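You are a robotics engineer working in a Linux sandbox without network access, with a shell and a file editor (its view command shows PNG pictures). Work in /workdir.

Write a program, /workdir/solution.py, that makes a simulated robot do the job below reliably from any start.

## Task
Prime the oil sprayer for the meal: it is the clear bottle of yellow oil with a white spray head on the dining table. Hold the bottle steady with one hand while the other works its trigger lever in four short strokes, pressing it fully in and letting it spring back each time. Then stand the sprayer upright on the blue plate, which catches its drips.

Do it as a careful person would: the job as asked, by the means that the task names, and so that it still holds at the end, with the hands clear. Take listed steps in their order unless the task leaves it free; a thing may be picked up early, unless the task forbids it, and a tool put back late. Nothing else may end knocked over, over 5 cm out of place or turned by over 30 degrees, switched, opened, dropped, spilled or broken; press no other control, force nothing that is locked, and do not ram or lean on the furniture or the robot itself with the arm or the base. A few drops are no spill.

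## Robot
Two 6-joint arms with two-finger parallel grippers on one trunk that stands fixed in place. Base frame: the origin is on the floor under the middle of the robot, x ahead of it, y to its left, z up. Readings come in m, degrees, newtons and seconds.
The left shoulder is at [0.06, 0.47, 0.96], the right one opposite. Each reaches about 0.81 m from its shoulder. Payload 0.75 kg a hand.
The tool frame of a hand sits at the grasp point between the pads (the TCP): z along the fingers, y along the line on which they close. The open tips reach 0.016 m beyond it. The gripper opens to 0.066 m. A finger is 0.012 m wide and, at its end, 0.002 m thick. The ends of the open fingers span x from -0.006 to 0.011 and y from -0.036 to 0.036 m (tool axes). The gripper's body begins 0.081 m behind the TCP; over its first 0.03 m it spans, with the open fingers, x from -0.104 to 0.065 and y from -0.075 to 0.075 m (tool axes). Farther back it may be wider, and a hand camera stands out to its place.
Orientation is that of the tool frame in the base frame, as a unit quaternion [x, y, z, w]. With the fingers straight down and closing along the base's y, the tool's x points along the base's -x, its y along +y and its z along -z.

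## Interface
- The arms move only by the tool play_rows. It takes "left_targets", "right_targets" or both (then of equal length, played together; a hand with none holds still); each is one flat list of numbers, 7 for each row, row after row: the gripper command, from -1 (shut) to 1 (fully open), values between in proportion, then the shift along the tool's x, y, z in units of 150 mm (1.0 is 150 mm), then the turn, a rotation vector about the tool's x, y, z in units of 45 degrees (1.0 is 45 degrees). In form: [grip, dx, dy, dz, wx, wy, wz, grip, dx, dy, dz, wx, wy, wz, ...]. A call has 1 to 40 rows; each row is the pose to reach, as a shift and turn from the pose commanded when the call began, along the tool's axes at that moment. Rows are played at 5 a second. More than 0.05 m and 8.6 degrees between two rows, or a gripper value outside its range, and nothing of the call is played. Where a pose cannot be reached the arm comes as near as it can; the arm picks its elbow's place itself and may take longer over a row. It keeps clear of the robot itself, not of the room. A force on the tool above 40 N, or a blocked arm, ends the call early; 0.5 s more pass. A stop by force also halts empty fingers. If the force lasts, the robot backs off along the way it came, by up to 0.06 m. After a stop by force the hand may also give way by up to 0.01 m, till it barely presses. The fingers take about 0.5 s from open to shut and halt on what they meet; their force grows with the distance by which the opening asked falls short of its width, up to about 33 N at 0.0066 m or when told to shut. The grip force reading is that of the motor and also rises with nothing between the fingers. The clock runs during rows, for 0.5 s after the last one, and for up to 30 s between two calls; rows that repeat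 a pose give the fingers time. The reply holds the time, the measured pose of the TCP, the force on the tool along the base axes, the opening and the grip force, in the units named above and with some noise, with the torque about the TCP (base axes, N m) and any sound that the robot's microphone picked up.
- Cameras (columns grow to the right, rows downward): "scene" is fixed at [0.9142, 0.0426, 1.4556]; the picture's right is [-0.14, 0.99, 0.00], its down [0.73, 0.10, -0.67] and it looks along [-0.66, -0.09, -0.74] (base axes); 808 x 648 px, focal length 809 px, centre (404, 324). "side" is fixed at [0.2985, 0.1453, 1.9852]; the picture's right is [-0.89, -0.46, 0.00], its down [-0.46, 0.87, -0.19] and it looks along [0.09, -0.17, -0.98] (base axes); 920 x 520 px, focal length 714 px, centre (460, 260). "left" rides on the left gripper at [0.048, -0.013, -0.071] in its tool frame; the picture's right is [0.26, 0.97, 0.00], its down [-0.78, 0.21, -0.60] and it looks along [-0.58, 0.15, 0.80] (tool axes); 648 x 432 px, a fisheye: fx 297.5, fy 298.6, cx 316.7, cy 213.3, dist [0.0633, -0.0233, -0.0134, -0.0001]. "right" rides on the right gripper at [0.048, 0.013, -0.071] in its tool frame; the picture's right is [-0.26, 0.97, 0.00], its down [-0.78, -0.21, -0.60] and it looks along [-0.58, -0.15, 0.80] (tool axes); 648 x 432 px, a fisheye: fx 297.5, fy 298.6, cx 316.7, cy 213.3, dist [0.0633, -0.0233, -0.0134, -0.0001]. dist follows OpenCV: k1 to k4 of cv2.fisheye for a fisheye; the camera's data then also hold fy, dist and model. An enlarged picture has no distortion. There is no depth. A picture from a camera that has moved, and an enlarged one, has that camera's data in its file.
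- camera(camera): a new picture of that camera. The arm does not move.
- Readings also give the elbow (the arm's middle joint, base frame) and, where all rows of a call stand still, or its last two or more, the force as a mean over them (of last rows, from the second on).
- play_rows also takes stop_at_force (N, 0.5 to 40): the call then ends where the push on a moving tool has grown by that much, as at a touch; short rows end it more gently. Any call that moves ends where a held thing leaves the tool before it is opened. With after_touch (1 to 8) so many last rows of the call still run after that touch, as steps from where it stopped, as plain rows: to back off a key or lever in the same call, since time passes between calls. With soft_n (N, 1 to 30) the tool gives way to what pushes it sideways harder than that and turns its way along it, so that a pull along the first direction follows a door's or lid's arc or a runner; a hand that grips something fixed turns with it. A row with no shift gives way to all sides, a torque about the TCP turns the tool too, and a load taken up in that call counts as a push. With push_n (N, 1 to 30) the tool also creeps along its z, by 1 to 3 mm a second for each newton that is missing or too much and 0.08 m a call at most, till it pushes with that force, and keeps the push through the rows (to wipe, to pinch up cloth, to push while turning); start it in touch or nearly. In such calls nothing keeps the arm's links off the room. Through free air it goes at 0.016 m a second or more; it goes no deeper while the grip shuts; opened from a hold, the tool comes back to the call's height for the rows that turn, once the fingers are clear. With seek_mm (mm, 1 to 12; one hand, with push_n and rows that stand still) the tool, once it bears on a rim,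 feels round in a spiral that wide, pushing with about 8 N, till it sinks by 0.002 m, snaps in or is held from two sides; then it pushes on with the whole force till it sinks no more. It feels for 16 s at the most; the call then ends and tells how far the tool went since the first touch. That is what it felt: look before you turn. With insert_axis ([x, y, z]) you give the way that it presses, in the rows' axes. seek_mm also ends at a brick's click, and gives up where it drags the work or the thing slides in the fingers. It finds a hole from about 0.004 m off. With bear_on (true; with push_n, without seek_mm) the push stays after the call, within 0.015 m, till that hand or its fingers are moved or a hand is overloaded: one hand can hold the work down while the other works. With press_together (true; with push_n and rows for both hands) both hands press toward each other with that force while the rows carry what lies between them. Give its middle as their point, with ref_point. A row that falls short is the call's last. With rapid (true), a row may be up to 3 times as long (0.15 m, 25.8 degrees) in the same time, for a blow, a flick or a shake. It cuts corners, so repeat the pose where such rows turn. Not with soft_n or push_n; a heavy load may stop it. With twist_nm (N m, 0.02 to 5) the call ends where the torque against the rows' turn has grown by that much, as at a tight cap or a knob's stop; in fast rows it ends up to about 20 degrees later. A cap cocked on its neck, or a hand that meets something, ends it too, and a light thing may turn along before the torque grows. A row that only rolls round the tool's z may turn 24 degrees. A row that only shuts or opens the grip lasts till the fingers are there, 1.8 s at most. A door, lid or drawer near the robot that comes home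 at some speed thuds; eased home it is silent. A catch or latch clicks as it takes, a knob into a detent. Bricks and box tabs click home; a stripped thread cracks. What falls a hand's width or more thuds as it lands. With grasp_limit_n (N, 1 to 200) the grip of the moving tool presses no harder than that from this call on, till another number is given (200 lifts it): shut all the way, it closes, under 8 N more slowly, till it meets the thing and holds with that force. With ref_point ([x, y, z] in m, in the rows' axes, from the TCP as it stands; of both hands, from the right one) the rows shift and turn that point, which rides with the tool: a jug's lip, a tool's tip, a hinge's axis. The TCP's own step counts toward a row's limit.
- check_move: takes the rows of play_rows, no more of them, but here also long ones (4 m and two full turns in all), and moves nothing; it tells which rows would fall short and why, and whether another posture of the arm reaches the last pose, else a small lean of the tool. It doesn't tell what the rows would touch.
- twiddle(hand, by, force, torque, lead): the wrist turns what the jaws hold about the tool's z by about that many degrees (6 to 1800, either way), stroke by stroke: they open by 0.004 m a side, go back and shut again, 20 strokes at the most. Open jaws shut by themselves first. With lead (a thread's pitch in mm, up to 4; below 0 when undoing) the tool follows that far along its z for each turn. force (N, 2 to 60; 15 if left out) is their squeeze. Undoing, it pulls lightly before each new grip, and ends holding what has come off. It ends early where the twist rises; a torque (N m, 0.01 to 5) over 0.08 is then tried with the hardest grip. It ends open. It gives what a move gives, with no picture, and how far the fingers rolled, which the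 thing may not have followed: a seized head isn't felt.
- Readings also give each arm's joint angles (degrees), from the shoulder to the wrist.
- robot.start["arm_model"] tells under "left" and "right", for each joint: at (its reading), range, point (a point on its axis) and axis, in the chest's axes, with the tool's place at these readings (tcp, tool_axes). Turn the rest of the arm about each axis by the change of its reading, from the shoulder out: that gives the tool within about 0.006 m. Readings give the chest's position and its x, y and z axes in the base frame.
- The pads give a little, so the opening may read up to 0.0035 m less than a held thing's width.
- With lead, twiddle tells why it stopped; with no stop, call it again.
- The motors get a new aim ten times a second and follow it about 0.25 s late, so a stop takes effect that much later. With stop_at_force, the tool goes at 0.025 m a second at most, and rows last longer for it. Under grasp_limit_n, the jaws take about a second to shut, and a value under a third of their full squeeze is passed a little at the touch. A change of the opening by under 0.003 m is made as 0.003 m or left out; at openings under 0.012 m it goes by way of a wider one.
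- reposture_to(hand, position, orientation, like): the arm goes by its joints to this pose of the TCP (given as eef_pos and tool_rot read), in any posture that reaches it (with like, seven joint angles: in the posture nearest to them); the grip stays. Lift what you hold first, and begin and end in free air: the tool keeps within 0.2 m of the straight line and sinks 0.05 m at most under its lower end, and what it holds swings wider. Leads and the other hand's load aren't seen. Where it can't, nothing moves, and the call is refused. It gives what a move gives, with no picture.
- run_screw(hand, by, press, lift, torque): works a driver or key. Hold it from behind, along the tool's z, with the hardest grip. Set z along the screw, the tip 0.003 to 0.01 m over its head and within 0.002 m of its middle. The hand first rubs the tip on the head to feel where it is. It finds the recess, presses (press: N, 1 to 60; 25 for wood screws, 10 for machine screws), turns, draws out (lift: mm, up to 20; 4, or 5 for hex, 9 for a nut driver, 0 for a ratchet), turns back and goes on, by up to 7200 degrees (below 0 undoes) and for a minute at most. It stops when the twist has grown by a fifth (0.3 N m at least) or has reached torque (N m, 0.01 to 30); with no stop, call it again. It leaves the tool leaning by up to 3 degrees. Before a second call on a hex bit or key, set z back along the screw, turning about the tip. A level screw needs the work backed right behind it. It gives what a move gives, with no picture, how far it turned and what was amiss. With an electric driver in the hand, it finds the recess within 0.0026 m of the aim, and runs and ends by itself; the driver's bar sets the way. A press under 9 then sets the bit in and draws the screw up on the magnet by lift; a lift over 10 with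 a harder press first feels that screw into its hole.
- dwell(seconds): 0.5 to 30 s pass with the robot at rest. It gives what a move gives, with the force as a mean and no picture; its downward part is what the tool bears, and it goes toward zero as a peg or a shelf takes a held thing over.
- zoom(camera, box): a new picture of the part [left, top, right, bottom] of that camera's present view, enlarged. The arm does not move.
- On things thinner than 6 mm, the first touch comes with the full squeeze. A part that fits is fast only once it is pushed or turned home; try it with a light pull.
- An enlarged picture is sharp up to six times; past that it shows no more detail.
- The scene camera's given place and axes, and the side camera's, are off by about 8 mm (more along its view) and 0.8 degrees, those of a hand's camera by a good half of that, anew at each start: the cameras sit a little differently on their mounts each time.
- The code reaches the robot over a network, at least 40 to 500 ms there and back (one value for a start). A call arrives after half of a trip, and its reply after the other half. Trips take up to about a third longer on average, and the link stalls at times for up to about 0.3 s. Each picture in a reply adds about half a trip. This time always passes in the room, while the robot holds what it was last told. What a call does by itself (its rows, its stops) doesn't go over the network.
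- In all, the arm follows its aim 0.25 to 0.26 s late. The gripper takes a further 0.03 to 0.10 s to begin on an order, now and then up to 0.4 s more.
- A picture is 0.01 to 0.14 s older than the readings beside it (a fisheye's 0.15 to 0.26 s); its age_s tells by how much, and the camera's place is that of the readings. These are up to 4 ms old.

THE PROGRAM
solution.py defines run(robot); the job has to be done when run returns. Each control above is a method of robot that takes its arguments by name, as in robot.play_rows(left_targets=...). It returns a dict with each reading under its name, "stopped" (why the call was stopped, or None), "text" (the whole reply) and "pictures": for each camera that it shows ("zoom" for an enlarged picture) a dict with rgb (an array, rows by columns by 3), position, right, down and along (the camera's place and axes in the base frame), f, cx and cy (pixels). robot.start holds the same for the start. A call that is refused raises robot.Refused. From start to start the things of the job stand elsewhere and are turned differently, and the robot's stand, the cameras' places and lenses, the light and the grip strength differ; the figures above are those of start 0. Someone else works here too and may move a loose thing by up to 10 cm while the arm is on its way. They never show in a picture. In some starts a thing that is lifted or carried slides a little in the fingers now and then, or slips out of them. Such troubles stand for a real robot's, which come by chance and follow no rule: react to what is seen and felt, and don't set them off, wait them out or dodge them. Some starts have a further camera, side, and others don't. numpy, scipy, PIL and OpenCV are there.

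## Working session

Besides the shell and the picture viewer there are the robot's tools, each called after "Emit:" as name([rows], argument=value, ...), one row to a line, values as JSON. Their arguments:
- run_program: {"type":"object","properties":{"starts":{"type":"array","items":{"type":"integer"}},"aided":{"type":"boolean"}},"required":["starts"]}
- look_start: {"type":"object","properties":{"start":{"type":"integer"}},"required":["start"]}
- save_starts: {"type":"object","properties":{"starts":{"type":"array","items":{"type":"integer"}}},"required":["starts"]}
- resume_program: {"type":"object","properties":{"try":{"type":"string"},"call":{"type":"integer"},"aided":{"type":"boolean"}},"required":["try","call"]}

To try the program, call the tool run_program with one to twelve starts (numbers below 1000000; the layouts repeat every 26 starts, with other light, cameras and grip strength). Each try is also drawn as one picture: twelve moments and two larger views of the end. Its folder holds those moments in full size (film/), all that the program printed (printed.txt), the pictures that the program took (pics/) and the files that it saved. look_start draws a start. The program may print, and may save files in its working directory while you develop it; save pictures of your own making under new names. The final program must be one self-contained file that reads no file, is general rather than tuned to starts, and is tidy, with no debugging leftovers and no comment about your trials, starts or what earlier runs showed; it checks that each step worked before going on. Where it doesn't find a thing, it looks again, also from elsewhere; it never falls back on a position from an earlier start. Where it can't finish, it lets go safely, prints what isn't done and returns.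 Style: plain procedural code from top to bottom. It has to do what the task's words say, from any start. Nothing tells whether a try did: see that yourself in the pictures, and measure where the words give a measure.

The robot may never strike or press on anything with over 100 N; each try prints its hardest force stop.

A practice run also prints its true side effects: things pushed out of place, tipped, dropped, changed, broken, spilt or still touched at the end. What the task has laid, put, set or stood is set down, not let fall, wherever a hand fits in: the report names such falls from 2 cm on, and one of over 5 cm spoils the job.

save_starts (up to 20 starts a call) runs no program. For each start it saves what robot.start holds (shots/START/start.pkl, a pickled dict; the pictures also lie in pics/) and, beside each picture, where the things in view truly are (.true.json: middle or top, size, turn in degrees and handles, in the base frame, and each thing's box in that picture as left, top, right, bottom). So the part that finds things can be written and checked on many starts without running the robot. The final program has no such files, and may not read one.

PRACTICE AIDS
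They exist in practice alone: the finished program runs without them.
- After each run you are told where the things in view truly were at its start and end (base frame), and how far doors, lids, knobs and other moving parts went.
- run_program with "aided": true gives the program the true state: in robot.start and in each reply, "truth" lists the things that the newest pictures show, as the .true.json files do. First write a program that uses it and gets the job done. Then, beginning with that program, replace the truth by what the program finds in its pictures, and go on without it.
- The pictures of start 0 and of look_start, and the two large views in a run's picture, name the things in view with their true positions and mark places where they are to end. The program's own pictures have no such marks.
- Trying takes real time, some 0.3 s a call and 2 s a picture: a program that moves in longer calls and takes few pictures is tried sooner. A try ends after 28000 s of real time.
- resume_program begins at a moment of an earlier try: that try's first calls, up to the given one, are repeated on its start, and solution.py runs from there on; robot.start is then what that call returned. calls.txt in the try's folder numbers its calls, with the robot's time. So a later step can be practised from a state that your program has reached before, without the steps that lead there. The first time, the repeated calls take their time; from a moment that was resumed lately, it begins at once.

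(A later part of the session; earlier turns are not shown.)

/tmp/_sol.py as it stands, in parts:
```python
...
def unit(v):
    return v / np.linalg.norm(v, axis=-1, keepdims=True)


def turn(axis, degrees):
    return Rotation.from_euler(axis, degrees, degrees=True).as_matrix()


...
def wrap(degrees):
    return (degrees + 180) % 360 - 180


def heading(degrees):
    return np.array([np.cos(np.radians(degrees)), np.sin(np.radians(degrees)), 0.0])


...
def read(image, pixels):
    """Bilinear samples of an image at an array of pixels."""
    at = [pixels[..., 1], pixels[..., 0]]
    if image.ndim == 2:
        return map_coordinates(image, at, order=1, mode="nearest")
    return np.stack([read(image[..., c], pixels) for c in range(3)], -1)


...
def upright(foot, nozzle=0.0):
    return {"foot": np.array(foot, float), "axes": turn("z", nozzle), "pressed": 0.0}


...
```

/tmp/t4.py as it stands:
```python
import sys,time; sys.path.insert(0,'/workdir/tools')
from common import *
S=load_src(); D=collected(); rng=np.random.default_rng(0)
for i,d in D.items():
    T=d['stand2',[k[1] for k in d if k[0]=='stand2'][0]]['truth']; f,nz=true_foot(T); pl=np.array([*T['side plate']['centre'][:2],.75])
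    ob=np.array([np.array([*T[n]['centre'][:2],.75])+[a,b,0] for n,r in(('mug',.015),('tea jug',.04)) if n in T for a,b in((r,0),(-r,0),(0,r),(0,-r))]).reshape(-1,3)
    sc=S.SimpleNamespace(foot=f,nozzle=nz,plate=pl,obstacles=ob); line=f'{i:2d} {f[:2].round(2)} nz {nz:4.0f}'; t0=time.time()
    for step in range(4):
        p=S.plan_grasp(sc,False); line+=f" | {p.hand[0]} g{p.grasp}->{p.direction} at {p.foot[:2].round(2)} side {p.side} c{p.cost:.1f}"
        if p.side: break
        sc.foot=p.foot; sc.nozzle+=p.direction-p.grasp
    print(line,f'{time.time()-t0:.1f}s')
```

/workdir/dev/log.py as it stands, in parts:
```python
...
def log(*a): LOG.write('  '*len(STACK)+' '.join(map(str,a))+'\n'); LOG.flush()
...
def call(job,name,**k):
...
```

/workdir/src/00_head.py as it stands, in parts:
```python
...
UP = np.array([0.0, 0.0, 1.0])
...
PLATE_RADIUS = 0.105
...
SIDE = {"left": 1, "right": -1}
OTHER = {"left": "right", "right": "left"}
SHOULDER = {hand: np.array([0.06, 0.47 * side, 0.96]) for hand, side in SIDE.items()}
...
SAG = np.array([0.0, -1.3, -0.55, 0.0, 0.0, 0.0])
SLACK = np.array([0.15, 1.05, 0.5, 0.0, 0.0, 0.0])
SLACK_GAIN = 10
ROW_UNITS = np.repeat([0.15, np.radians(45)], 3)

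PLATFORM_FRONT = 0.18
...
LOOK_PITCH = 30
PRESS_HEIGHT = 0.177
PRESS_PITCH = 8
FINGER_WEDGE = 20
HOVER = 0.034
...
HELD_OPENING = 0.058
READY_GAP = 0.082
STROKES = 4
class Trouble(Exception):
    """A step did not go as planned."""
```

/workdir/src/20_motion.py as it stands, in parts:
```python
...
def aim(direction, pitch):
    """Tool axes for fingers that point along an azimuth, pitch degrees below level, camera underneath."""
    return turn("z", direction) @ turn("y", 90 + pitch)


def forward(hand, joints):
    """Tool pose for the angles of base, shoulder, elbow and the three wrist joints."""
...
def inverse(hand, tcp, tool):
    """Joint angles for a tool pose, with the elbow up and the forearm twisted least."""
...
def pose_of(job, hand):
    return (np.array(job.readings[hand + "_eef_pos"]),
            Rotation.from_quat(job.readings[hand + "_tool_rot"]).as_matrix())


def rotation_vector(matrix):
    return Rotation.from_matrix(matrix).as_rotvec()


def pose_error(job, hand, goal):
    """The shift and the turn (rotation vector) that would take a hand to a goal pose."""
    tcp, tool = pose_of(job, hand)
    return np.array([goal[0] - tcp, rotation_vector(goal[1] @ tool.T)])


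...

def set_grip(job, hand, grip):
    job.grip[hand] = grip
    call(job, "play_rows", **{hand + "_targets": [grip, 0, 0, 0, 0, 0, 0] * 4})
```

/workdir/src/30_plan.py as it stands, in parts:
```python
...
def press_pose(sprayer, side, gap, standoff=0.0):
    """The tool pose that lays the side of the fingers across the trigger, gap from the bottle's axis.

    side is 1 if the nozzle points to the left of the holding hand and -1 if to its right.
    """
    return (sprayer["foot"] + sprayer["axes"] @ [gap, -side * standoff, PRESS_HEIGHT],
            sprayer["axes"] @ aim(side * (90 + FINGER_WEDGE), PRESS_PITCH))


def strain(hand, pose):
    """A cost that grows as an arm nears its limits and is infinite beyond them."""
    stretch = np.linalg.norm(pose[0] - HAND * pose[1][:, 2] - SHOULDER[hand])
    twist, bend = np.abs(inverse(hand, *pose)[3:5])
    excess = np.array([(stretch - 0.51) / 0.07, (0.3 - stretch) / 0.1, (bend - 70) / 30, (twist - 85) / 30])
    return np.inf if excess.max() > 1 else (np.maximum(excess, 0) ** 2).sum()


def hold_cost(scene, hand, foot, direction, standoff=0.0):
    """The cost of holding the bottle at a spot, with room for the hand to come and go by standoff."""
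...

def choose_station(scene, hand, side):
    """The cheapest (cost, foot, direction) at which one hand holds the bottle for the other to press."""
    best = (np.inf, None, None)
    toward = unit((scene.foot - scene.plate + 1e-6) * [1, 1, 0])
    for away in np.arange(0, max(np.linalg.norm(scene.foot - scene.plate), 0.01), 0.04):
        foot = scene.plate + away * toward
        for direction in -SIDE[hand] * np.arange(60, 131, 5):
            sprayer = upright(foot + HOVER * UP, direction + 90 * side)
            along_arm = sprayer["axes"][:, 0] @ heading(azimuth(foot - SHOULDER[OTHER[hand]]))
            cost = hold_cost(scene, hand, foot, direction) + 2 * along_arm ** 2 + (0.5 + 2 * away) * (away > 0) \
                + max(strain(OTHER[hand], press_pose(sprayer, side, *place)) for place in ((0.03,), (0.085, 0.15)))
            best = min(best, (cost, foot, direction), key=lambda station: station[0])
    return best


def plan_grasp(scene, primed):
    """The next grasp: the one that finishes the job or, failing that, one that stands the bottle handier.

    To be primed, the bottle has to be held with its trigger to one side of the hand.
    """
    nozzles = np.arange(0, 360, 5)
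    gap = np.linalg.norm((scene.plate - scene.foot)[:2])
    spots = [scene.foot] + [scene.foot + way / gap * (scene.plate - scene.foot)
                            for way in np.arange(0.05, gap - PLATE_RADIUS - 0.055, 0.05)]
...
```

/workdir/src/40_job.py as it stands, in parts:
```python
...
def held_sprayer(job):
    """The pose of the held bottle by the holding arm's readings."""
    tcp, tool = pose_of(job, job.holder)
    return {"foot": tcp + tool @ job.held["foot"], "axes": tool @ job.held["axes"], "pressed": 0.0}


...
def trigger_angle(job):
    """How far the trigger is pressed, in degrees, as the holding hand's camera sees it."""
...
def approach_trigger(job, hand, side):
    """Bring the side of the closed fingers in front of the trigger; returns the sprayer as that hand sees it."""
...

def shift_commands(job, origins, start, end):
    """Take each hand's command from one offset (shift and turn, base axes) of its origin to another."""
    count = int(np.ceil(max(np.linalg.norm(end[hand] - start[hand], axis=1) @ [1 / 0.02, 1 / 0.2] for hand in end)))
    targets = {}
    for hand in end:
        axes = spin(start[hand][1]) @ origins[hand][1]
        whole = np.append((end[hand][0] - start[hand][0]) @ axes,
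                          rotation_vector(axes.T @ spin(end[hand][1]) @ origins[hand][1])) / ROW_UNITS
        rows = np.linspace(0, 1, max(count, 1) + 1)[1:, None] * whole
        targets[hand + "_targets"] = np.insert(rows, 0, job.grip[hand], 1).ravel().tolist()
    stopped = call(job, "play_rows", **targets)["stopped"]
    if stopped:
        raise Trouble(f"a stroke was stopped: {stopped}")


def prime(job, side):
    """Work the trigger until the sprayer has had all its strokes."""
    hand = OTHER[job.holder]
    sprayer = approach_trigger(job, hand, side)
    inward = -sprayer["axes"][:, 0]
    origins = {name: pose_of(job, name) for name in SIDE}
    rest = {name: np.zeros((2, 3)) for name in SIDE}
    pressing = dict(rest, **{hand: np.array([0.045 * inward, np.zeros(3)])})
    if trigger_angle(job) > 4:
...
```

View /tmp/a.png

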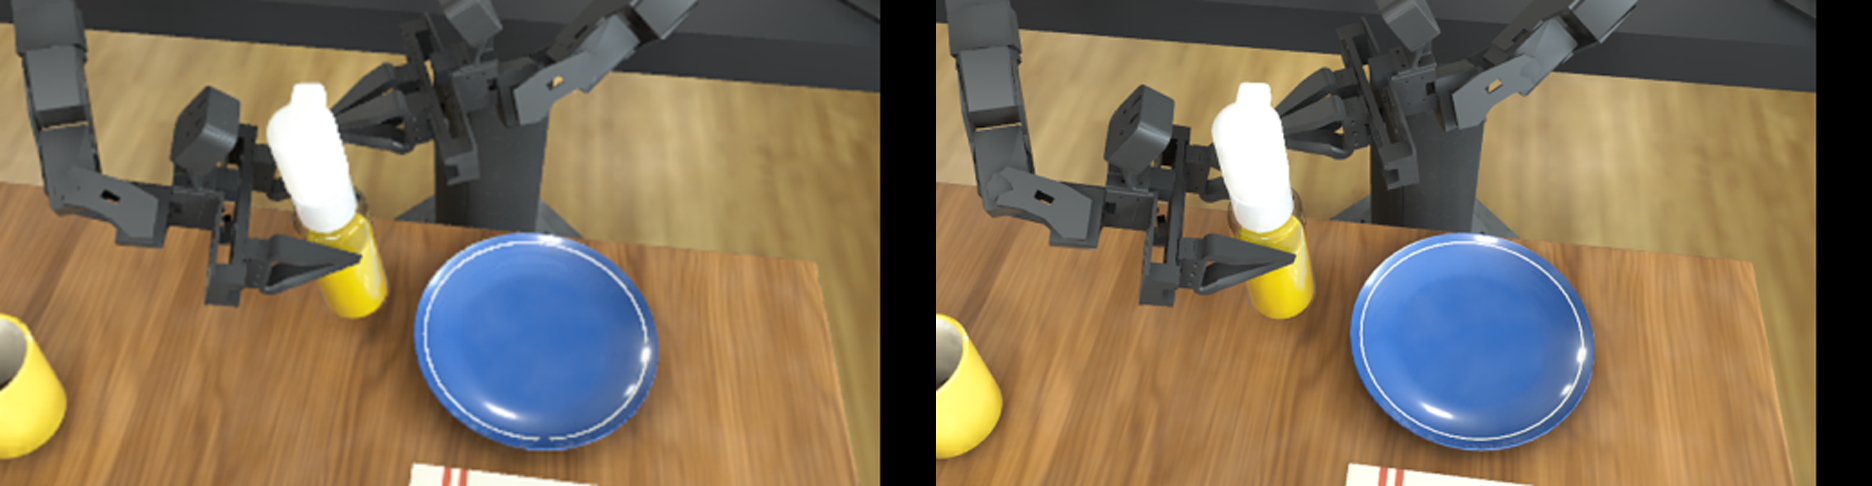

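```bash
cd /workdir
python3 - <<'EOF'
p='/workdir/src/30_plan.py'; s=open(p).read()
s=s.replace('''sprayer["axes"] @ aim(side * (90 + FINGER_WEDGE), PRESS_PITCH))''','''sprayer["axes"] @ turn("y", PRESS_ROLL) @ aim(side * (90 + FINGER_WEDGE), PRESS_PITCH))''')
old=s[s.index("def choose_station("):s.index("def plan_grasp(")]
new='''def leverage(foot, nozzle):
    """The longer of the lever arms that a push on the trigger has about the arms' base joints."""
    return max(abs(np.cross(foot - shoulder, heading(nozzle))[2]) for shoulder in SHOULDER.values())


def choose_station(scene, hand, side):
    """The cheapest (cost, foot, direction) at which one hand holds the bottle for the other to press."""
    best = (np.inf, None, None)
    toward = unit((scene.foot - scene.plate + 1e-6) * [1, 1, 0])
    aside = np.arange(PLATE_RADIUS + 0.05, np.linalg.norm(scene.foot - scene.plate) + 0.02, 0.03)
    for away in (0, *aside):
        foot = scene.plate + away * toward
        for direction in -SIDE[hand] * np.arange(50, 131, 2.5):
            sprayer = upright(foot + HOVER * UP, direction + 90 * side)
            cost = hold_cost(scene, hand, foot, direction) + (0.5 + 2 * away) * (away > 0) \\
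                + (max(leverage(foot, direction + 90) - 0.44, 0) / 0.04) ** 2 \\
                + max(strain(OTHER[hand], press_pose(sprayer, side, *place)) for place in ((0.07,), (0.085, 0.15)))
            best = min(best, (cost, foot, direction), key=lambda station: station[0])
    return best


'''
s=s.replace(old,new)
open(p,'w').write(s)
p='/workdir/src/00_head.py'; s=open(p).read()
s=s.replace("PRESS_HEIGHT = 0.177\n","PRESS_HEIGHT = 0.172\nPRESS_ROLL = 6\n").replace("READY_GAP = 0.082","READY_GAP = 0.072")
s=s.replace("SLACK_GAIN = 10\n","SLACK_GAIN = 10\nGIVE = np.array([0.38, 0.0, 0.0, 0.38, 0.38, 3.0])\n")
open(p,'w').write(s)
p='/workdir/src/20_motion.py'; s=open(p).read()
s=s.replace('''def set_grip(''','''def push_lead(job, hand, point, direction):
    """How far each joint must be led, in degrees per newton, to push at a point without giving way."""
    tcp, tool = pose_of(job, hand)
    joints, local = inverse(hand, tcp, tool), (point - tcp) @ tool
    nudged = [forward(hand, joints + np.degrees(step)) for step in 1e-4 * np.eye(6)]
    return GIVE * [(place + attitude @ local - point) @ direction / 1e-4 for place, attitude in nudged]


def sweep(job, start, end, grips, count):
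    """Take the arms' joint aims from start to end, and the fingers to grips, in count rows."""
    targets = {}
    for hand in end:
        origin, axes = forward(hand, start[hand])
        rows = []
        for part in np.linspace(0, 1, count + 1)[1:]:
            place, attitude = forward(hand, start[hand] + part * (end[hand] - start[hand]))
            rows += [job.grip[hand] + part * (grips[hand] - job.grip[hand]),
                     *np.append((place - origin) @ axes, rotation_vector(axes.T @ attitude)) / ROW_UNITS]
        targets[hand + "_targets"] = rows
    job.grip.update(grips)
    return call(job, "play_rows", **targets)["stopped"]


def set_grip(''')
open(p,'w').write(s)
EOF
cat > dev/x2.py <<'EOF'

def prime(job, side):
    hand = OTHER[job.holder]
    sprayer = approach_trigger(job, hand, side)
    held=held_sprayer(job)
    leads={hand:push_lead(job,hand,pose_of(job,hand)[0],-sprayer['axes'][:,0]), job.holder:push_lead(job,job.holder,held['foot']+PRESS_HEIGHT*held['axes'][:,2],held['axes'][:,0])}
    O={h:pose_of(job,h) for h in SIDE}; Q={h:inverse(h,*O[h]) for h in SIDE}
    rest={h:Q[h]+SAG+job.slack[h] for h in SIDE}
    log('leads',{h:np.round(leads[h],3) for h in SIDE},'Q',{h:np.round(Q[h]) for h in SIDE}); trigger_angle(job)
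    def show(tag,cmd):
        log(tag,' | '.join(f"{h[0]} F{job.readings[h+'_force']} o{job.readings[h+'_opening']} lead {np.round(cmd[h]-rest[h],1)} dq {np.round(wrap(2*(inverse(h,*pose_of(job,h))-Q[h]))/2,1)} moved {np.round(-pose_error(job,h,O[h])[0]*1e3,1)}" for h in (hand,job.holder)),job.readings['t'])
        trigger_angle(job)
    for F in (6,11,16,20,20):
        push={h:rest[h]+F*leads[h] for h in SIDE}
        sweep(job,rest,push,{hand:1,job.holder:-1},5); show(f'F{F}',push)
        sweep(job,push,rest,{hand:-1,job.holder:-1},5); show('rel',rest)
    raise Trouble('end of experiment')
EOF
sed -i "s/^_after('shift_commands'.*$//" dev/log.py
python3 - <<'EOF'
p='/workdir/src/40_job.py'; s=open(p).read()
s=s.replace(s[s.index("def shift_commands("):s.index("def prime(")],'')
open(p,'w').write(s)
EOF
sed -i 's/{p.foot\[:2\].round(2)} side/{p.foot[:2].round(2)} lev {S.leverage(p.foot,p.direction+90):.2f} side/; s/nz {nz:4.0f}/nz {nz:4.0f} pl {pl[:2]}/' /tmp/t4.py; python3 /tmp/t4.py; tools/build.sh dev/x2.py dev/log.py
```

```text
 0 [ 0.49 -0.13] nz  145 pl [0.51 0.07] | r g55->75.0 at [ 0.49 -0.11] lev 0.46 side 1 c1.3 0.2s
 1 [ 0.34 -0.22] nz   -5 pl [0.544 0.019] | l g-90->-105.0 at [ 0.44 -0.1 ] lev 0.46 side 1 c3.4 0.4s
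 2 [ 0.59 -0.2 ] nz -109 pl [0.509 0.045] | r g45->15 at [ 0.56 -0.11] lev 0.58 side None c4.3 | l g-50->-85.0 at [0.51 0.04] lev 0.47 side -1 c1.6 0.5s
 3 [ 0.63 -0.19] nz   89 pl [0.494 0.074] | r g0->82.5 at [ 0.57 -0.06] lev 0.47 side 1 c1.5 0.4s
 4 [ 0.54 -0.13] nz  118 pl [0.51 0.07] | r g30->80.0 at [ 0.53 -0.08] lev 0.46 side 1 c1.3 0.2s
 5 [ 0.62 -0.17] nz  -28 pl [0.51 0.12] | r g-30->70 at [ 0.59 -0.08] lev 0.55 side None c7.8 | r g-15->87.5 at [ 0.57 -0.02] lev 0.47 side 1 c3.0 0.7s
 6 [ 0.56 -0.04] nz  171 pl [0.51 0.12] | r g75->82.5 at [ 0.57 -0.06] lev 0.48 side 1 c2.3 0.2s
 7 [ 0.56 -0.13] nz  -42 pl [0.51 0.07] | r g-25->75 at [ 0.56 -0.13] lev 0.46 side None c6.4 | r g-25->80.0 at [ 0.55 -0.08] lev 0.47 side 1 c1.8 0.5s
 8 [ 0.61 -0.13] nz  133 pl [0.51 0.12] | r g45->87.5 at [ 0.57 -0.02] lev 0.47 side 1 c2.3 0.4s
 9 [ 0.46 -0.06] nz  -68 pl [0.47  0.115] | l g-35->-85 at [ 0.46 -0.06] lev 0.56 side None c3.0 | l g-30->-75.0 at [0.47 0.12] lev 0.46 side -1 c0.2 0.4s
10 [ 0.54 -0.19] nz   38 pl [ 0.483 -0.018] | r g-40->87.5 at [ 0.48 -0.02] lev 0.47 side 1 c2.5 0.2s
11 [ 0.53 -0.18] nz   11 pl [0.478 0.054] | r g-10->65 at [ 0.53 -0.18] lev 0.47 side None c4.0 | r g-5->77.5 at [ 0.51 -0.1 ] lev 0.46 side 1 c1.1 0.6s
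12 [ 0.59 -0.17] nz   45 pl [0.51 0.07] | r g-35->80.0 at [ 0.56 -0.08] lev 0.47 side 1 c3.3 0.3s
13 [ 0.52 -0.03] nz -118 pl [0.49  0.236] | l g-30->-80.0 at [0.51 0.08] lev 0.47 side -1 c1.2 0.4s
14 [ 0.61 -0.19] nz  -62 pl [0.478 0.019] | r g30->100.0 at [0.48 0.02] lev 0.52 side -1 c4.9 0.3s
15 [ 0.54 -0.18] nz  -35 pl [0.56 0.07] | r g-25->90 at [ 0.54 -0.13] lev 0.60 side None c5.1 | r g-10->80.0 at [ 0.55 -0.08] lev 0.46 side 1 c1.4 0.6s
16 [ 0.34 -0.15] nz  157 pl [ 0.52  -0.055] | l g-110->-92.5 at [ 0.52 -0.06] lev 0.50 side -1 c4.3 0.2s
17 [ 0.53 -0.16] nz  -79 pl [0.525 0.064] | r g65->5 at [ 0.53 -0.11] lev 0.49 side None c3.8 | l g-50->-82.5 at [0.52 0.06] lev 0.47 side -1 c0.9 0.5s
18 [ 0.47 -0.11] nz   86 pl [0.48  0.164] | r g-5->75.0 at [ 0.47 -0.11] lev 0.46 side 1 c2.0 0.4s
19 [ 0.34 -0.17] nz   63 pl [ 0.552 -0.028] | l g-55->-80 at [ 0.38 -0.14] lev 0.65 side None c5.2 | l g-50->-105.0 at [ 0.42 -0.11] lev 0.47 side 1 c2.6 0.5s
20 [ 0.37 -0.14] nz  -87 pl [ 0.552 -0.028] | r g110->20 at [ 0.41 -0.12] lev 0.45 side None c5.3 | r g95->70.0 at [ 0.39 -0.12] lev 0.44 side 1 c1.0 0.4s
21 [ 0.68 -0.13] nz  172 pl [ 0.508 -0.008] | r g50->10 at [ 0.68 -0.13] lev 0.67 side None c3.9 | r g40->90.0 at [ 0.51 -0.01] lev 0.48 side 1 c1.0 0.4s
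22 [ 0.52 -0.04] nz   93 pl [0.488 0.249] | l g-80->10 at [0.51 0.06] lev 0.53 side None c4.4 | l g-85->-77.5 at [0.5  0.09] lev 0.46 side -1 c1.1 0.6s
1101 solution.py
```

Emit:
run_program(starts=[0,2,3,4], aided=true)

```text
start 0: the program ran to its end; ended at 73 s after 56 calls; force stops 0; side effects: oil sprayer is still touched; picture: runs/015_start0/film.png
truly, at the start (base frame, m): oil sprayer middle [0.487, -0.123, 0.87], turned -35.0 degrees; oil sprayer trigger middle [0.456, -0.101, 0.943], turned to -0.0 degrees (shut 0.0, open 20.0); side plate middle [0.51, 0.07, 0.761], turned 90.0 degrees
truly, at the end (base frame, m): oil sprayer middle [0.492, -0.09, 0.895], turned -15.0 degrees; oil sprayer trigger middle [0.457, -0.09, 0.97], turned to -0.0 degrees (shut 0.0, open 20.0); side plate middle [0.51, 0.07, 0.761], turned 90.0 degrees; mug middle [0.624, -0.367, 0.798], turned -110.0 degrees; tea jug middle [0.829, -0.105, 0.807], turned -70.0 degrees; napkin middle [0.79, 0.14, 0.75], its own corners [[0.95, -0.02, 0.75], [0.95, 0.3, 0.75], [0.63, 0.3, 0.75], [0.63, -0.02, 0.75]], 100% lying open
truly, parts that move: oil sprayer trigger turns from 0 (shut) to 20 (open) degrees: -0 at the start, -0 to 13.4 on the way, -0 at the end
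EXC Trouble('end of experiment')

start 2: the program ran to its end; ended at 37 s after 26 calls; force stops 0; side effects: oil sprayer is still touched; picture: runs/015_start2/film.png
truly, at the start (base frame, m): oil sprayer middle [0.59, -0.208, 0.87], turned 71.0 degrees; oil sprayer trigger middle [0.578, -0.243, 0.943], turned to -0.0 degrees (shut 0.0, open 20.0); side plate middle [0.509, 0.045, 0.761], turned -89.0 degrees; mug middle [0.624, -0.367, 0.798], turned -110.0 degrees
truly, at the end (base frame, m): oil sprayer middle [0.582, -0.203, 0.888], turned 42.0 degrees; oil sprayer trigger middle [0.555, -0.233, 0.959], turned to -0.0 degrees (shut 0.0, open 20.0); side plate middle [0.509, 0.045, 0.761], turned -89.0 degrees; mug middle [0.624, -0.367, 0.798], turned -110.0 degrees; tea jug middle [0.829, -0.105, 0.807], turned -70.0 degrees; dinner plate middle [0.85, -0.37, 0.761], turned 90.0 degrees; napkin middle [0.79, 0.14, 0.75], its own corners [[0.95, -0.02, 0.75], [0.95, 0.3, 0.75], [0.63, 0.3, 0.75], [0.63, -0.02, 0.75]], 100% lying open
truly, parts that move: oil sprayer trigger turns from 0 (shut) to 20 (open) degrees: -0 at the start, -0 to -0 on the way, -0 at the end
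EXC Trouble('the right hand does not get to its goal')

start 3: the program ran to its end; ended at 46 s after 24 calls; force stops 0; side effects: oil sprayer is still touched; picture: runs/015_start3/film.png
truly, at the start (base frame, m): oil sprayer middle [0.635, -0.182, 0.87], turned -91.0 degrees; oil sprayer trigger middle [0.636, -0.145, 0.943], turned to -0.0 degrees (shut 0.0, open 20.0); side plate middle [0.494, 0.074, 0.761], turned -5.0 degrees; mug middle [0.624, -0.317, 0.798], turned -110.0 degrees
truly, at the end (base frame, m): oil sprayer middle [0.594, -0.127, 0.901], turned -56.0 degrees; oil sprayer trigger middle [0.574, -0.095, 0.974], turned to -0.0 degrees (shut 0.0, open 20.0); side plate middle [0.494, 0.074, 0.761], turned -5.0 degrees; mug middle [0.624, -0.317, 0.798], turned -110.0 degrees; tea jug middle [0.829, -0.055, 0.807], turned -70.0 degrees; dinner plate middle [0.85, -0.32, 0.761], turned 90.0 degrees; napkin middle [0.79, 0.19, 0.75], its own corners [[0.95, 0.03, 0.75], [0.95, 0.35, 0.75], [0.63, 0.35, 0.75], [0.63, 0.03, 0.75]], 100% lying open
truly, parts that move: oil sprayer trigger turns from 0 (shut) to 20 (open) degrees: -0 at the start, -0 to -0 on the way, -0 at the end
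EXC Trouble('the right hand does not get to its goal')

start 4: the program ran to its end; ended at 38 s after 24 calls; force stops 0; side effects: oil sprayer is still touched; picture: runs/015_start4/film.png
truly, at the start (base frame, m): oil sprayer middle [0.536, -0.122, 0.87], turned -62.0 degrees; oil sprayer trigger middle [0.519, -0.089, 0.943], turned to -0.0 degrees (shut 0.0, open 20.0); side plate middle [0.51, 0.07, 0.761], turned 90.0 degrees
truly, at the end (base frame, m): oil sprayer middle [0.523, -0.112, 0.878], turned -54.0 degrees; oil sprayer trigger middle [0.498, -0.08, 0.95], turned to -0.0 degrees (shut 0.0, open 20.0); side plate middle [0.51, 0.07, 0.761], turned 90.0 degrees; mug middle [0.624, -0.367, 0.798], turned -110.0 degrees; tea jug middle [0.829, -0.105, 0.807], turned -70.0 degrees; napkin middle [0.79, 0.14, 0.75], its own corners [[0.95, -0.02, 0.75], [0.95, 0.3, 0.75], [0.63, 0.3, 0.75], [0.63, -0.02, 0.75]], 100% lying open; dinner plate middle [0.85, -0.37, 0.761], turned 90.0 degrees
truly, parts that move: oil sprayer trigger turns from 0 (shut) to 20 (open) degrees: -0 at the start, -0 to -0 on the way, -0 at the end
EXC Trouble('the right hand does not get to its goal')
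```

```bash
cd /workdir; cat > tools/lg.sh <<'EOF'
#!/bin/bash
# lg.sh run_dir from-pattern [width]
sed -n "/$2/,\$p" /workdir/runs/$1/log.txt | sed '/^Traceback/,/^END/d' | cut -c1-${3:-260}
EOF
chmod +x tools/lg.sh; tools/lg.sh 015_start0 '<approach' 330; for s in 2 3 4; do echo == $s; tools/lg.sh 015_start$s '<grasp'; done
```

```text
  <approach_trigger foot [ 0.4996 -0.0812  0.7758] lean [-1.   0.5] nz 163.5 q {'head': 0.64, 'nozzle': 0.64, 'trigger': 0.79}
  leads {'left': array([ 0.153, -0.   , -0.   , -0.041,  0.047, -0.   ]), 'right': array([ 0.186,  0.   ,  0.   , -0.05 , -0.051, -0.167])} Q {'left': array([-43.,  41.,  85.,  62., -50., -38.]), 'right': array([ 24.,  39.,  93., -78., -55.,  48.])}
  trigger_angle 0.5 grip point in tool [ 2.4  0.2 -1.7] axis [-55.2  -0.6 -15.5] nozzle 83.0 [true (0.496,-0.088,0.777) nz 165 tilt 2 trig -0.0]
  F6 l F[-22.6, 13.5, 4.4] o0.0646 lead [ 0.9  0.   0.  -0.2  0.3 -0. ] dq [-0.8  0.2 -0.4  0.5  0.1  0. ] moved [-7.6 -6.  -1. ] | r F[-4.7, -7.4, 1.9] o0.0566 lead [ 1.1  0.   0.  -0.3 -0.3 -1. ] dq [-0.3  0.  -0.1  0.7  0.2  1. ] moved [ 4.4 -2.3  1.4] 55.2
  trigger_angle 7.0 grip point in tool [ 2.5  0.1 -1.9] axis [-54.9  -0.8 -16.4] nozzle 82.5 [true (0.500,-0.091,0.779) nz 163 tilt 1 trig 6.7]
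  rel l F[-9.9, 10.4, 4.6] o0.0 lead [0. 0. 0. 0. 0. 0.] dq [-0.   0.3 -0.6 -0.3  0.3  0.2] moved [ 2.4 -1.6  0.2] | r F[-3.1, -1.7, -0.9] o0.0564 lead [0. 0. 0. 0. 0. 0.] dq [ 0.3  0.2 -0.2  0.1  0.2  0.2] moved [-0.8  2.5 -1. ] 57.1
  trigger_angle -2.5 grip point in tool [ 2.7  0.1 -2.1] axis [-54.3  -0.8 -18.2] nozzle 81.5 [true (0.495,-0.087,0.776) nz 165 tilt 1 trig -0.0]
  F11 l F[-16.4, 5.1, 3.5] o0.0643 lead [ 1.7  0.   0.  -0.4  0.5 -0. ] dq [-0.7  0.5 -0.6  0.4  0.   0.2] moved [-5.7 -5.7 -2.2] | r F[-1.4, -8.5, -0.2] o0.0564 lead [ 2.   0.   0.  -0.6 -0.6 -1.8] dq [ 0.   0.1 -0.3  1.   0.5  0.8] moved [3.9 0.4 1.5] 59.0
  trigger_angle 8.25 grip point in tool [ 2.8  0.  -2.3] axis [-54.3  -1.1 -18.3] nozzle 81.4 [true (0.500,-0.089,0.778) nz 164 tilt 2 trig 9.6]
  rel l F[0.6, -0.5, 2.2] o0.0 lead [0. 0. 0. 0. 0. 0.] dq [-0.2  0.5 -0.7 -0.4  0.5  0.1] moved [ 2.  -2.7 -1.4] | r F[0.6, 0.8, -0.9] o0.0564 lead [0. 0. 0. 0. 0. 0.] dq [ 0.2  0.3 -0.4  0.2 -0.2  0.2] moved [-0.   2.5 -0. ] 61.0
  trigger_angle -3.75 grip point in tool [ 3.1  0.1 -2.5] axis [-53.6  -1.1 -20.2] nozzle 80.7 [true (0.496,-0.088,0.775) nz 165 tilt 4 trig -0.0]
  F16 l F[-13.1, -2.1, 2.4] o0.0638 lead [ 2.4  0.   0.  -0.7  0.8 -0. ] dq [-0.5  0.7 -0.7  0.7  0.1 -0.1] moved [-3.9 -4.6 -5. ] | r F[7.4, -6.0, 0.4] o0.0564 lead [ 3.   0.   0.  -0.8 -0.8 -2.7] dq [ 0.6  0.3 -0.4  1.2  0.   0.5] moved [-0.1  5.6  2.2] 62.9
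  trigger_angle 12.0 grip point in tool [ 3.  -0.2 -2.9] axis [-53.3  -2.  -20.9] nozzle 80.7 [true (0.496,-0.085,0.776) nz 164 tilt 6 trig 13.4]
  rel l F[-12.7, 11.7, 4.4] o0.0 lead [0. 0. 0. 0. 0. 0.] dq [-0.   0.8 -0.7 -0.3  0.3 -0. ] moved [ 2.7 -1.6 -4. ] | r F[0.6, 0.3, -1.4] o0.0564 lead [0. 0. 0. 0. 0. 0.] dq [ 0.1  0.3 -0.6 -0.1 -0.2  0.2] moved [0.4 2.  0.4] 64.8
  trigger_angle -4.0 grip point in tool [ 3.1 -0.1 -2.9] axis [-53.2  -2.  -21.3] nozzle 80.8 [true (0.496,-0.089,0.775) nz 165 tilt 5 trig -0.0]
  F20 l F[-9.3, -0.6, 0.0] o0.0641 lead [ 3.1  0.   0.  -0.8  0.9 -0. ] dq [ 0.8  0.9 -0.9  0.2  0.2 -0.3] moved [ 9.   3.1 -4.5] | r F[8.1, -7.3, -1.8] o0.0564 lead [ 3.7  0.   0.  -1.  -1.  -3.3] dq [ 1.3  0.2 -0.5  0.2 -0.  -1.1] moved [-6.2 10.6  0.8] 66.7
  trigger_angle -3.5 grip point in tool [ 4.  -0.2 -3. ] axis [-52.7  -2.1 -22.3] nozzle 80.9 [true (0.490,-0.081,0.775) nz 166 tilt 6 trig -0.0]
  rel l F[-3.3, 2.7, 2.5] o0.0 lead [0. 0. 0. 0. 0. 0.] dq [-0.2  0.8 -0.8 -0.5  0.5  0.2] moved [ 2.5 -2.6 -3.7] | r F[-0.6, -0.7, -2.2] o0.0563 lead [0. 0. 0. 0. 0. 0.] dq [ 0.2  0.3 -0.1  0.2 -0.2 -0.2] moved [-1.1  1.9 -1.6] 68.5
  trigger_angle -3.5 grip point in tool [ 4.8 -0.1 -3.2] axis [-52.3  -2.2 -23.2] nozzle 80.7 [true (0.495,-0.090,0.772) nz 165 tilt 7 trig -0.0]
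  F20 l F[-11.9, -1.5, 1.6] o0.0643 lead [ 3.1  0.   0.  -0.8  0.9 -0. ] dq [ 0.7  0.8 -0.8 -0.2  0.3  0.1] moved [ 9.3  2.9 -4. ] | r F[10.3, -6.7, -4.2] o0.0564 lead [ 3.7  0.   0.  -1.  -1.  -3.3] dq [ 1.2  0.3 -0.   0.3 -0.2 -1.5] moved [-8.2  9.8 -1.3] 70.4
  trigger_angle -3.75 grip point in tool [ 5.  -0.1 -3.2] axis [-52.2  -2.2 -23.5] nozzle 80.0 [true (0.488,-0.082,0.772) nz 167 tilt 7 trig -0.0]
  rel l F[-0.1, 0.9, 1.6] o0.0 lead [0. 0. 0. 0. 0. 0.] dq [-0.2  0.8 -0.8 -0.6  0.5  0.4] moved [ 2.6 -2.9 -3.3] | r F[-1.9, -1.3, -2.7] o0.0563 lead [0. 0. 0. 0. 0. 0.] dq [-0.   0.4 -0.1  0.1 -0.5 -0.3] moved [-0.9  0.5 -1.7] 72.3
  trigger_angle -4.0 grip point in tool [ 5.8 -0.1 -3.4] axis [-51.8  -2.3 -24.3] nozzle 79.5 [true (0.496,-0.091,0.771) nz 165 tilt 7 trig -0.0]
  TROUBLE end of experiment
== 2
<grasp grip point in tool [ 0.7 -1.2 -0.8] axis [-55.3  -1.  -15.1] nozzle 31.8 shift [-0.029  0.009 -0.007] [true (0.591,-0.204,0.751) nz -107 tilt 0 trig -0.0]
>carry #19 [ 0.598 -0.16   0.75 ] -35 0.018
  drive r [ 0.581 -0.198  0.862] F[16.3, 4.6, -14.6] o0.057 err [ -2.8  -0.8 -11.1] [-0.6  1.5 -0.2] t29.9 [true (0.589,-0.210,0.755) nz -108 tilt 2 trig -0.0]
  drive r [ 0.583 -0.197  0.873] F[1.5, 0.9, -12.9] o0.057 err [-0.8  0.1 -0.3] [-0.1  0.1 -0.1] t31.0 [true (0.590,-0.209,0.766) nz -108 tilt 2 trig -0.0]
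  drive r [ 0.579 -0.184  0.875] F[10.9, 4.1, -15.6] o0.057 err [  8.4 -33.9   1.8] [ 1.1  0.1 67.3] t33.4 [true (0.586,-0.198,0.765) nz -136 tilt 3 trig -0.0]
  drive r [ 0.577 -0.183  0.876] F[12.6, 6.5, -16.6] o0.057 err [  6.8 -33.    2.2] [ 2.9  0.2 65.5] t34.4 [true (0.584,-0.198,0.765) nz -138 tilt 4 trig -0.0]
  drive r [ 0.577 -0.183  0.876] F[10.5, 6.0, -15.2] o0.057 err [  6.4 -32.5   2.3] [ 2.9  0.3 65.7] t35.4 [true (0.583,-0.197,0.765) nz -138 tilt 4 trig -0.0]
  drive r [ 0.578 -0.185  0.876] F[9.6, 5.3, -15.7] o0.057 err [  7.4 -34.7   2.2] [ 2.8  0.3 65.3] t36.3 [true (0.584,-0.200,0.765) nz -138 tilt 4 trig -0.0]
  drive r [ 0.578 -0.186  0.876] F[7.7, 4.6, -15.7] o0.057 err [  7.4 -35.6   2.3] [ 2.7  0.4 65.2] t37.3 [true (0.585,-0.200,0.765) nz -138 tilt 4 trig -0.0]
  TROUBLE the right hand does not get to its goal
== 3
<grasp grip point in tool [1.  0.2 0. ] axis [-55.3   0.5 -14.8] nozzle 92.7 shift [-0.002 -0.004 -0.   ] [true (0.635,-0.186,0.750) nz 89 tilt 0 trig -0.0]
>carry #17 [ 0.572 -0.065  0.75 ] 82.5 0.034
  drive r [ 0.635 -0.195  0.879] F[13.9, 11.2, -15.4] o0.0578 err [ -3.2  -2.6 -17.7] [-1.3  1.7 -0.2] t35.2 [true (0.631,-0.190,0.766) nz 89 tilt 1 trig -0.0]
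  drive r [ 0.638 -0.192  0.896] F[0.8, 2.3, -13.2] o0.0578 err [-0.7  0.2 -0.6] [0.2 0.3 0.1] t36.9 [true (0.633,-0.187,0.782) nz 89 tilt 1 trig -0.0]
  drive r [ 0.61  -0.143  0.896] F[13.8, 9.8, -16.0] o0.0578 err [ 39.9 -73.7  -0.8] [ -1.2  -1.2 -53.2] t40.0 [true (0.604,-0.141,0.780) nz 122 tilt 1 trig -0.0]
  drive r [ 0.609 -0.141  0.896] F[11.6, 7.4, -14.8] o0.0578 err [ 38.6 -72.   -0.4] [ -1.6  -1.2 -52.8] t41.3 [true (0.602,-0.140,0.780) nz 123 tilt 1 trig -0.0]
  drive r [ 0.607 -0.138  0.897] F[12.3, 7.6, -14.1] o0.0578 err [ 36.5 -68.4   0.2] [ -1.3  -0.9 -52.5] t42.8 [true (0.600,-0.136,0.781) nz 123 tilt 1 trig -0.0]
  drive r [ 0.604 -0.135  0.896] F[8.7, 6.0, -14.8] o0.0578 err [ 34.3 -65.6  -0.6] [ -1.7  -1.  -52.1] t44.2 [true (0.598,-0.133,0.780) nz 124 tilt 1 trig -0.0]
  drive r [ 0.603 -0.132  0.897] F[5.0, 2.5, -13.7] o0.0578 err [ 32.7 -62.9   0.1] [ -1.5  -0.9 -52.1] t45.4 [true (0.596,-0.130,0.780) nz 124 tilt 1 trig -0.0]
  TROUBLE the right hand does not get to its goal
== 4
<grasp grip point in tool [-3.3 -0.1 -1.6] axis [-55.2  -0.3 -15.2] nozzle 87.0 shift [-0.023  0.    -0.009] [true (0.539,-0.127,0.750) nz 118 tilt 0 trig -0.0]
>carry #16 [ 0.542 -0.091  0.75 ] 80.0 0.034
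  drive r [ 0.527 -0.136  0.878] F[10.5, 7.0, -4.6] o0.0561 err [-1.  -1.4 -5.4] [-0.3  0.8 -0.5] t30.0 [true (0.529,-0.132,0.750) nz 120 tilt 1 trig -0.0]
  drive r [ 0.527 -0.135  0.878] F[0.8, 1.9, -5.4] o0.0561 err [-1.2 -0.3 -4.7] [-0.2  0.7  0.1] t31.1 [true (0.529,-0.131,0.750) nz 121 tilt 1 trig -0.0]
  drive r [ 0.527 -0.134  0.88 ] F[-0.4, -2.0, -11.3] o0.0561 err [-0.9  0.6 -2.9] [-0.2  0.3  0.1] t32.3 [true (0.530,-0.130,0.752) nz 121 tilt 1 trig -0.0]
  drive r [ 0.527 -0.129  0.883] F[-6.6, -3.2, -11.5] o0.0561 err [  7.9 -38.6   0.2] [ -0.7  -1.3 -45.4] t33.5 [true (0.530,-0.125,0.754) nz 125 tilt 2 trig -0.0]
  drive r [ 0.527 -0.127  0.884] F[-3.8, -5.2, -9.9] o0.0561 err [  7.1 -36.8   0.9] [ -0.7  -1.4 -45.5] t34.5 [true (0.529,-0.123,0.755) nz 125 tilt 2 trig -0.0]
  drive r [ 0.525 -0.124  0.885] F[-4.4, -4.4, -9.5] o0.0561 err [  5.8 -34.3   1.7] [ -0.6  -1.4 -45. ] t35.5 [true (0.528,-0.121,0.755) nz 126 tilt 2 trig -0.0]
  drive r [ 0.524 -0.122  0.885] F[-6.0, -4.8, -10.0] o0.0561 err [  4.2 -31.4   2. ] [ -0.7  -1.4 -44.7] t36.5 [true (0.526,-0.118,0.756) nz 126 tilt 3 trig -0.0]
  drive r [ 0.522 -0.119  0.886] F[-3.7, -5.1, -9.2] o0.0561 err [  2.8 -28.5   2.7] [ -0.7  -1.5 -44.4] t37.5 [true (0.525,-0.115,0.756) nz 126 tilt 3 trig -0.0]
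  TROUBLE the right hand does not get to its goal
```

```bash
cd /workdir; ls; wc -l src/* dev/* tools/*
```

```text
__pycache__
dev
exp
pics
runs
shots
solution.py
src
start0
tools
   56 src/00_head.py
  447 src/10_vision.py
  150 src/20_motion.py
  103 src/30_plan.py
  261 src/40_job.py
   38 dev/collect.py
   67 dev/log.py
   20 dev/x1.py
   17 dev/x2.py
    2 tools/build.sh
   58 tools/common.py
    3 tools/lg.sh
    8 tools/mont.py
   12 tools/show.py
 1242 total
```

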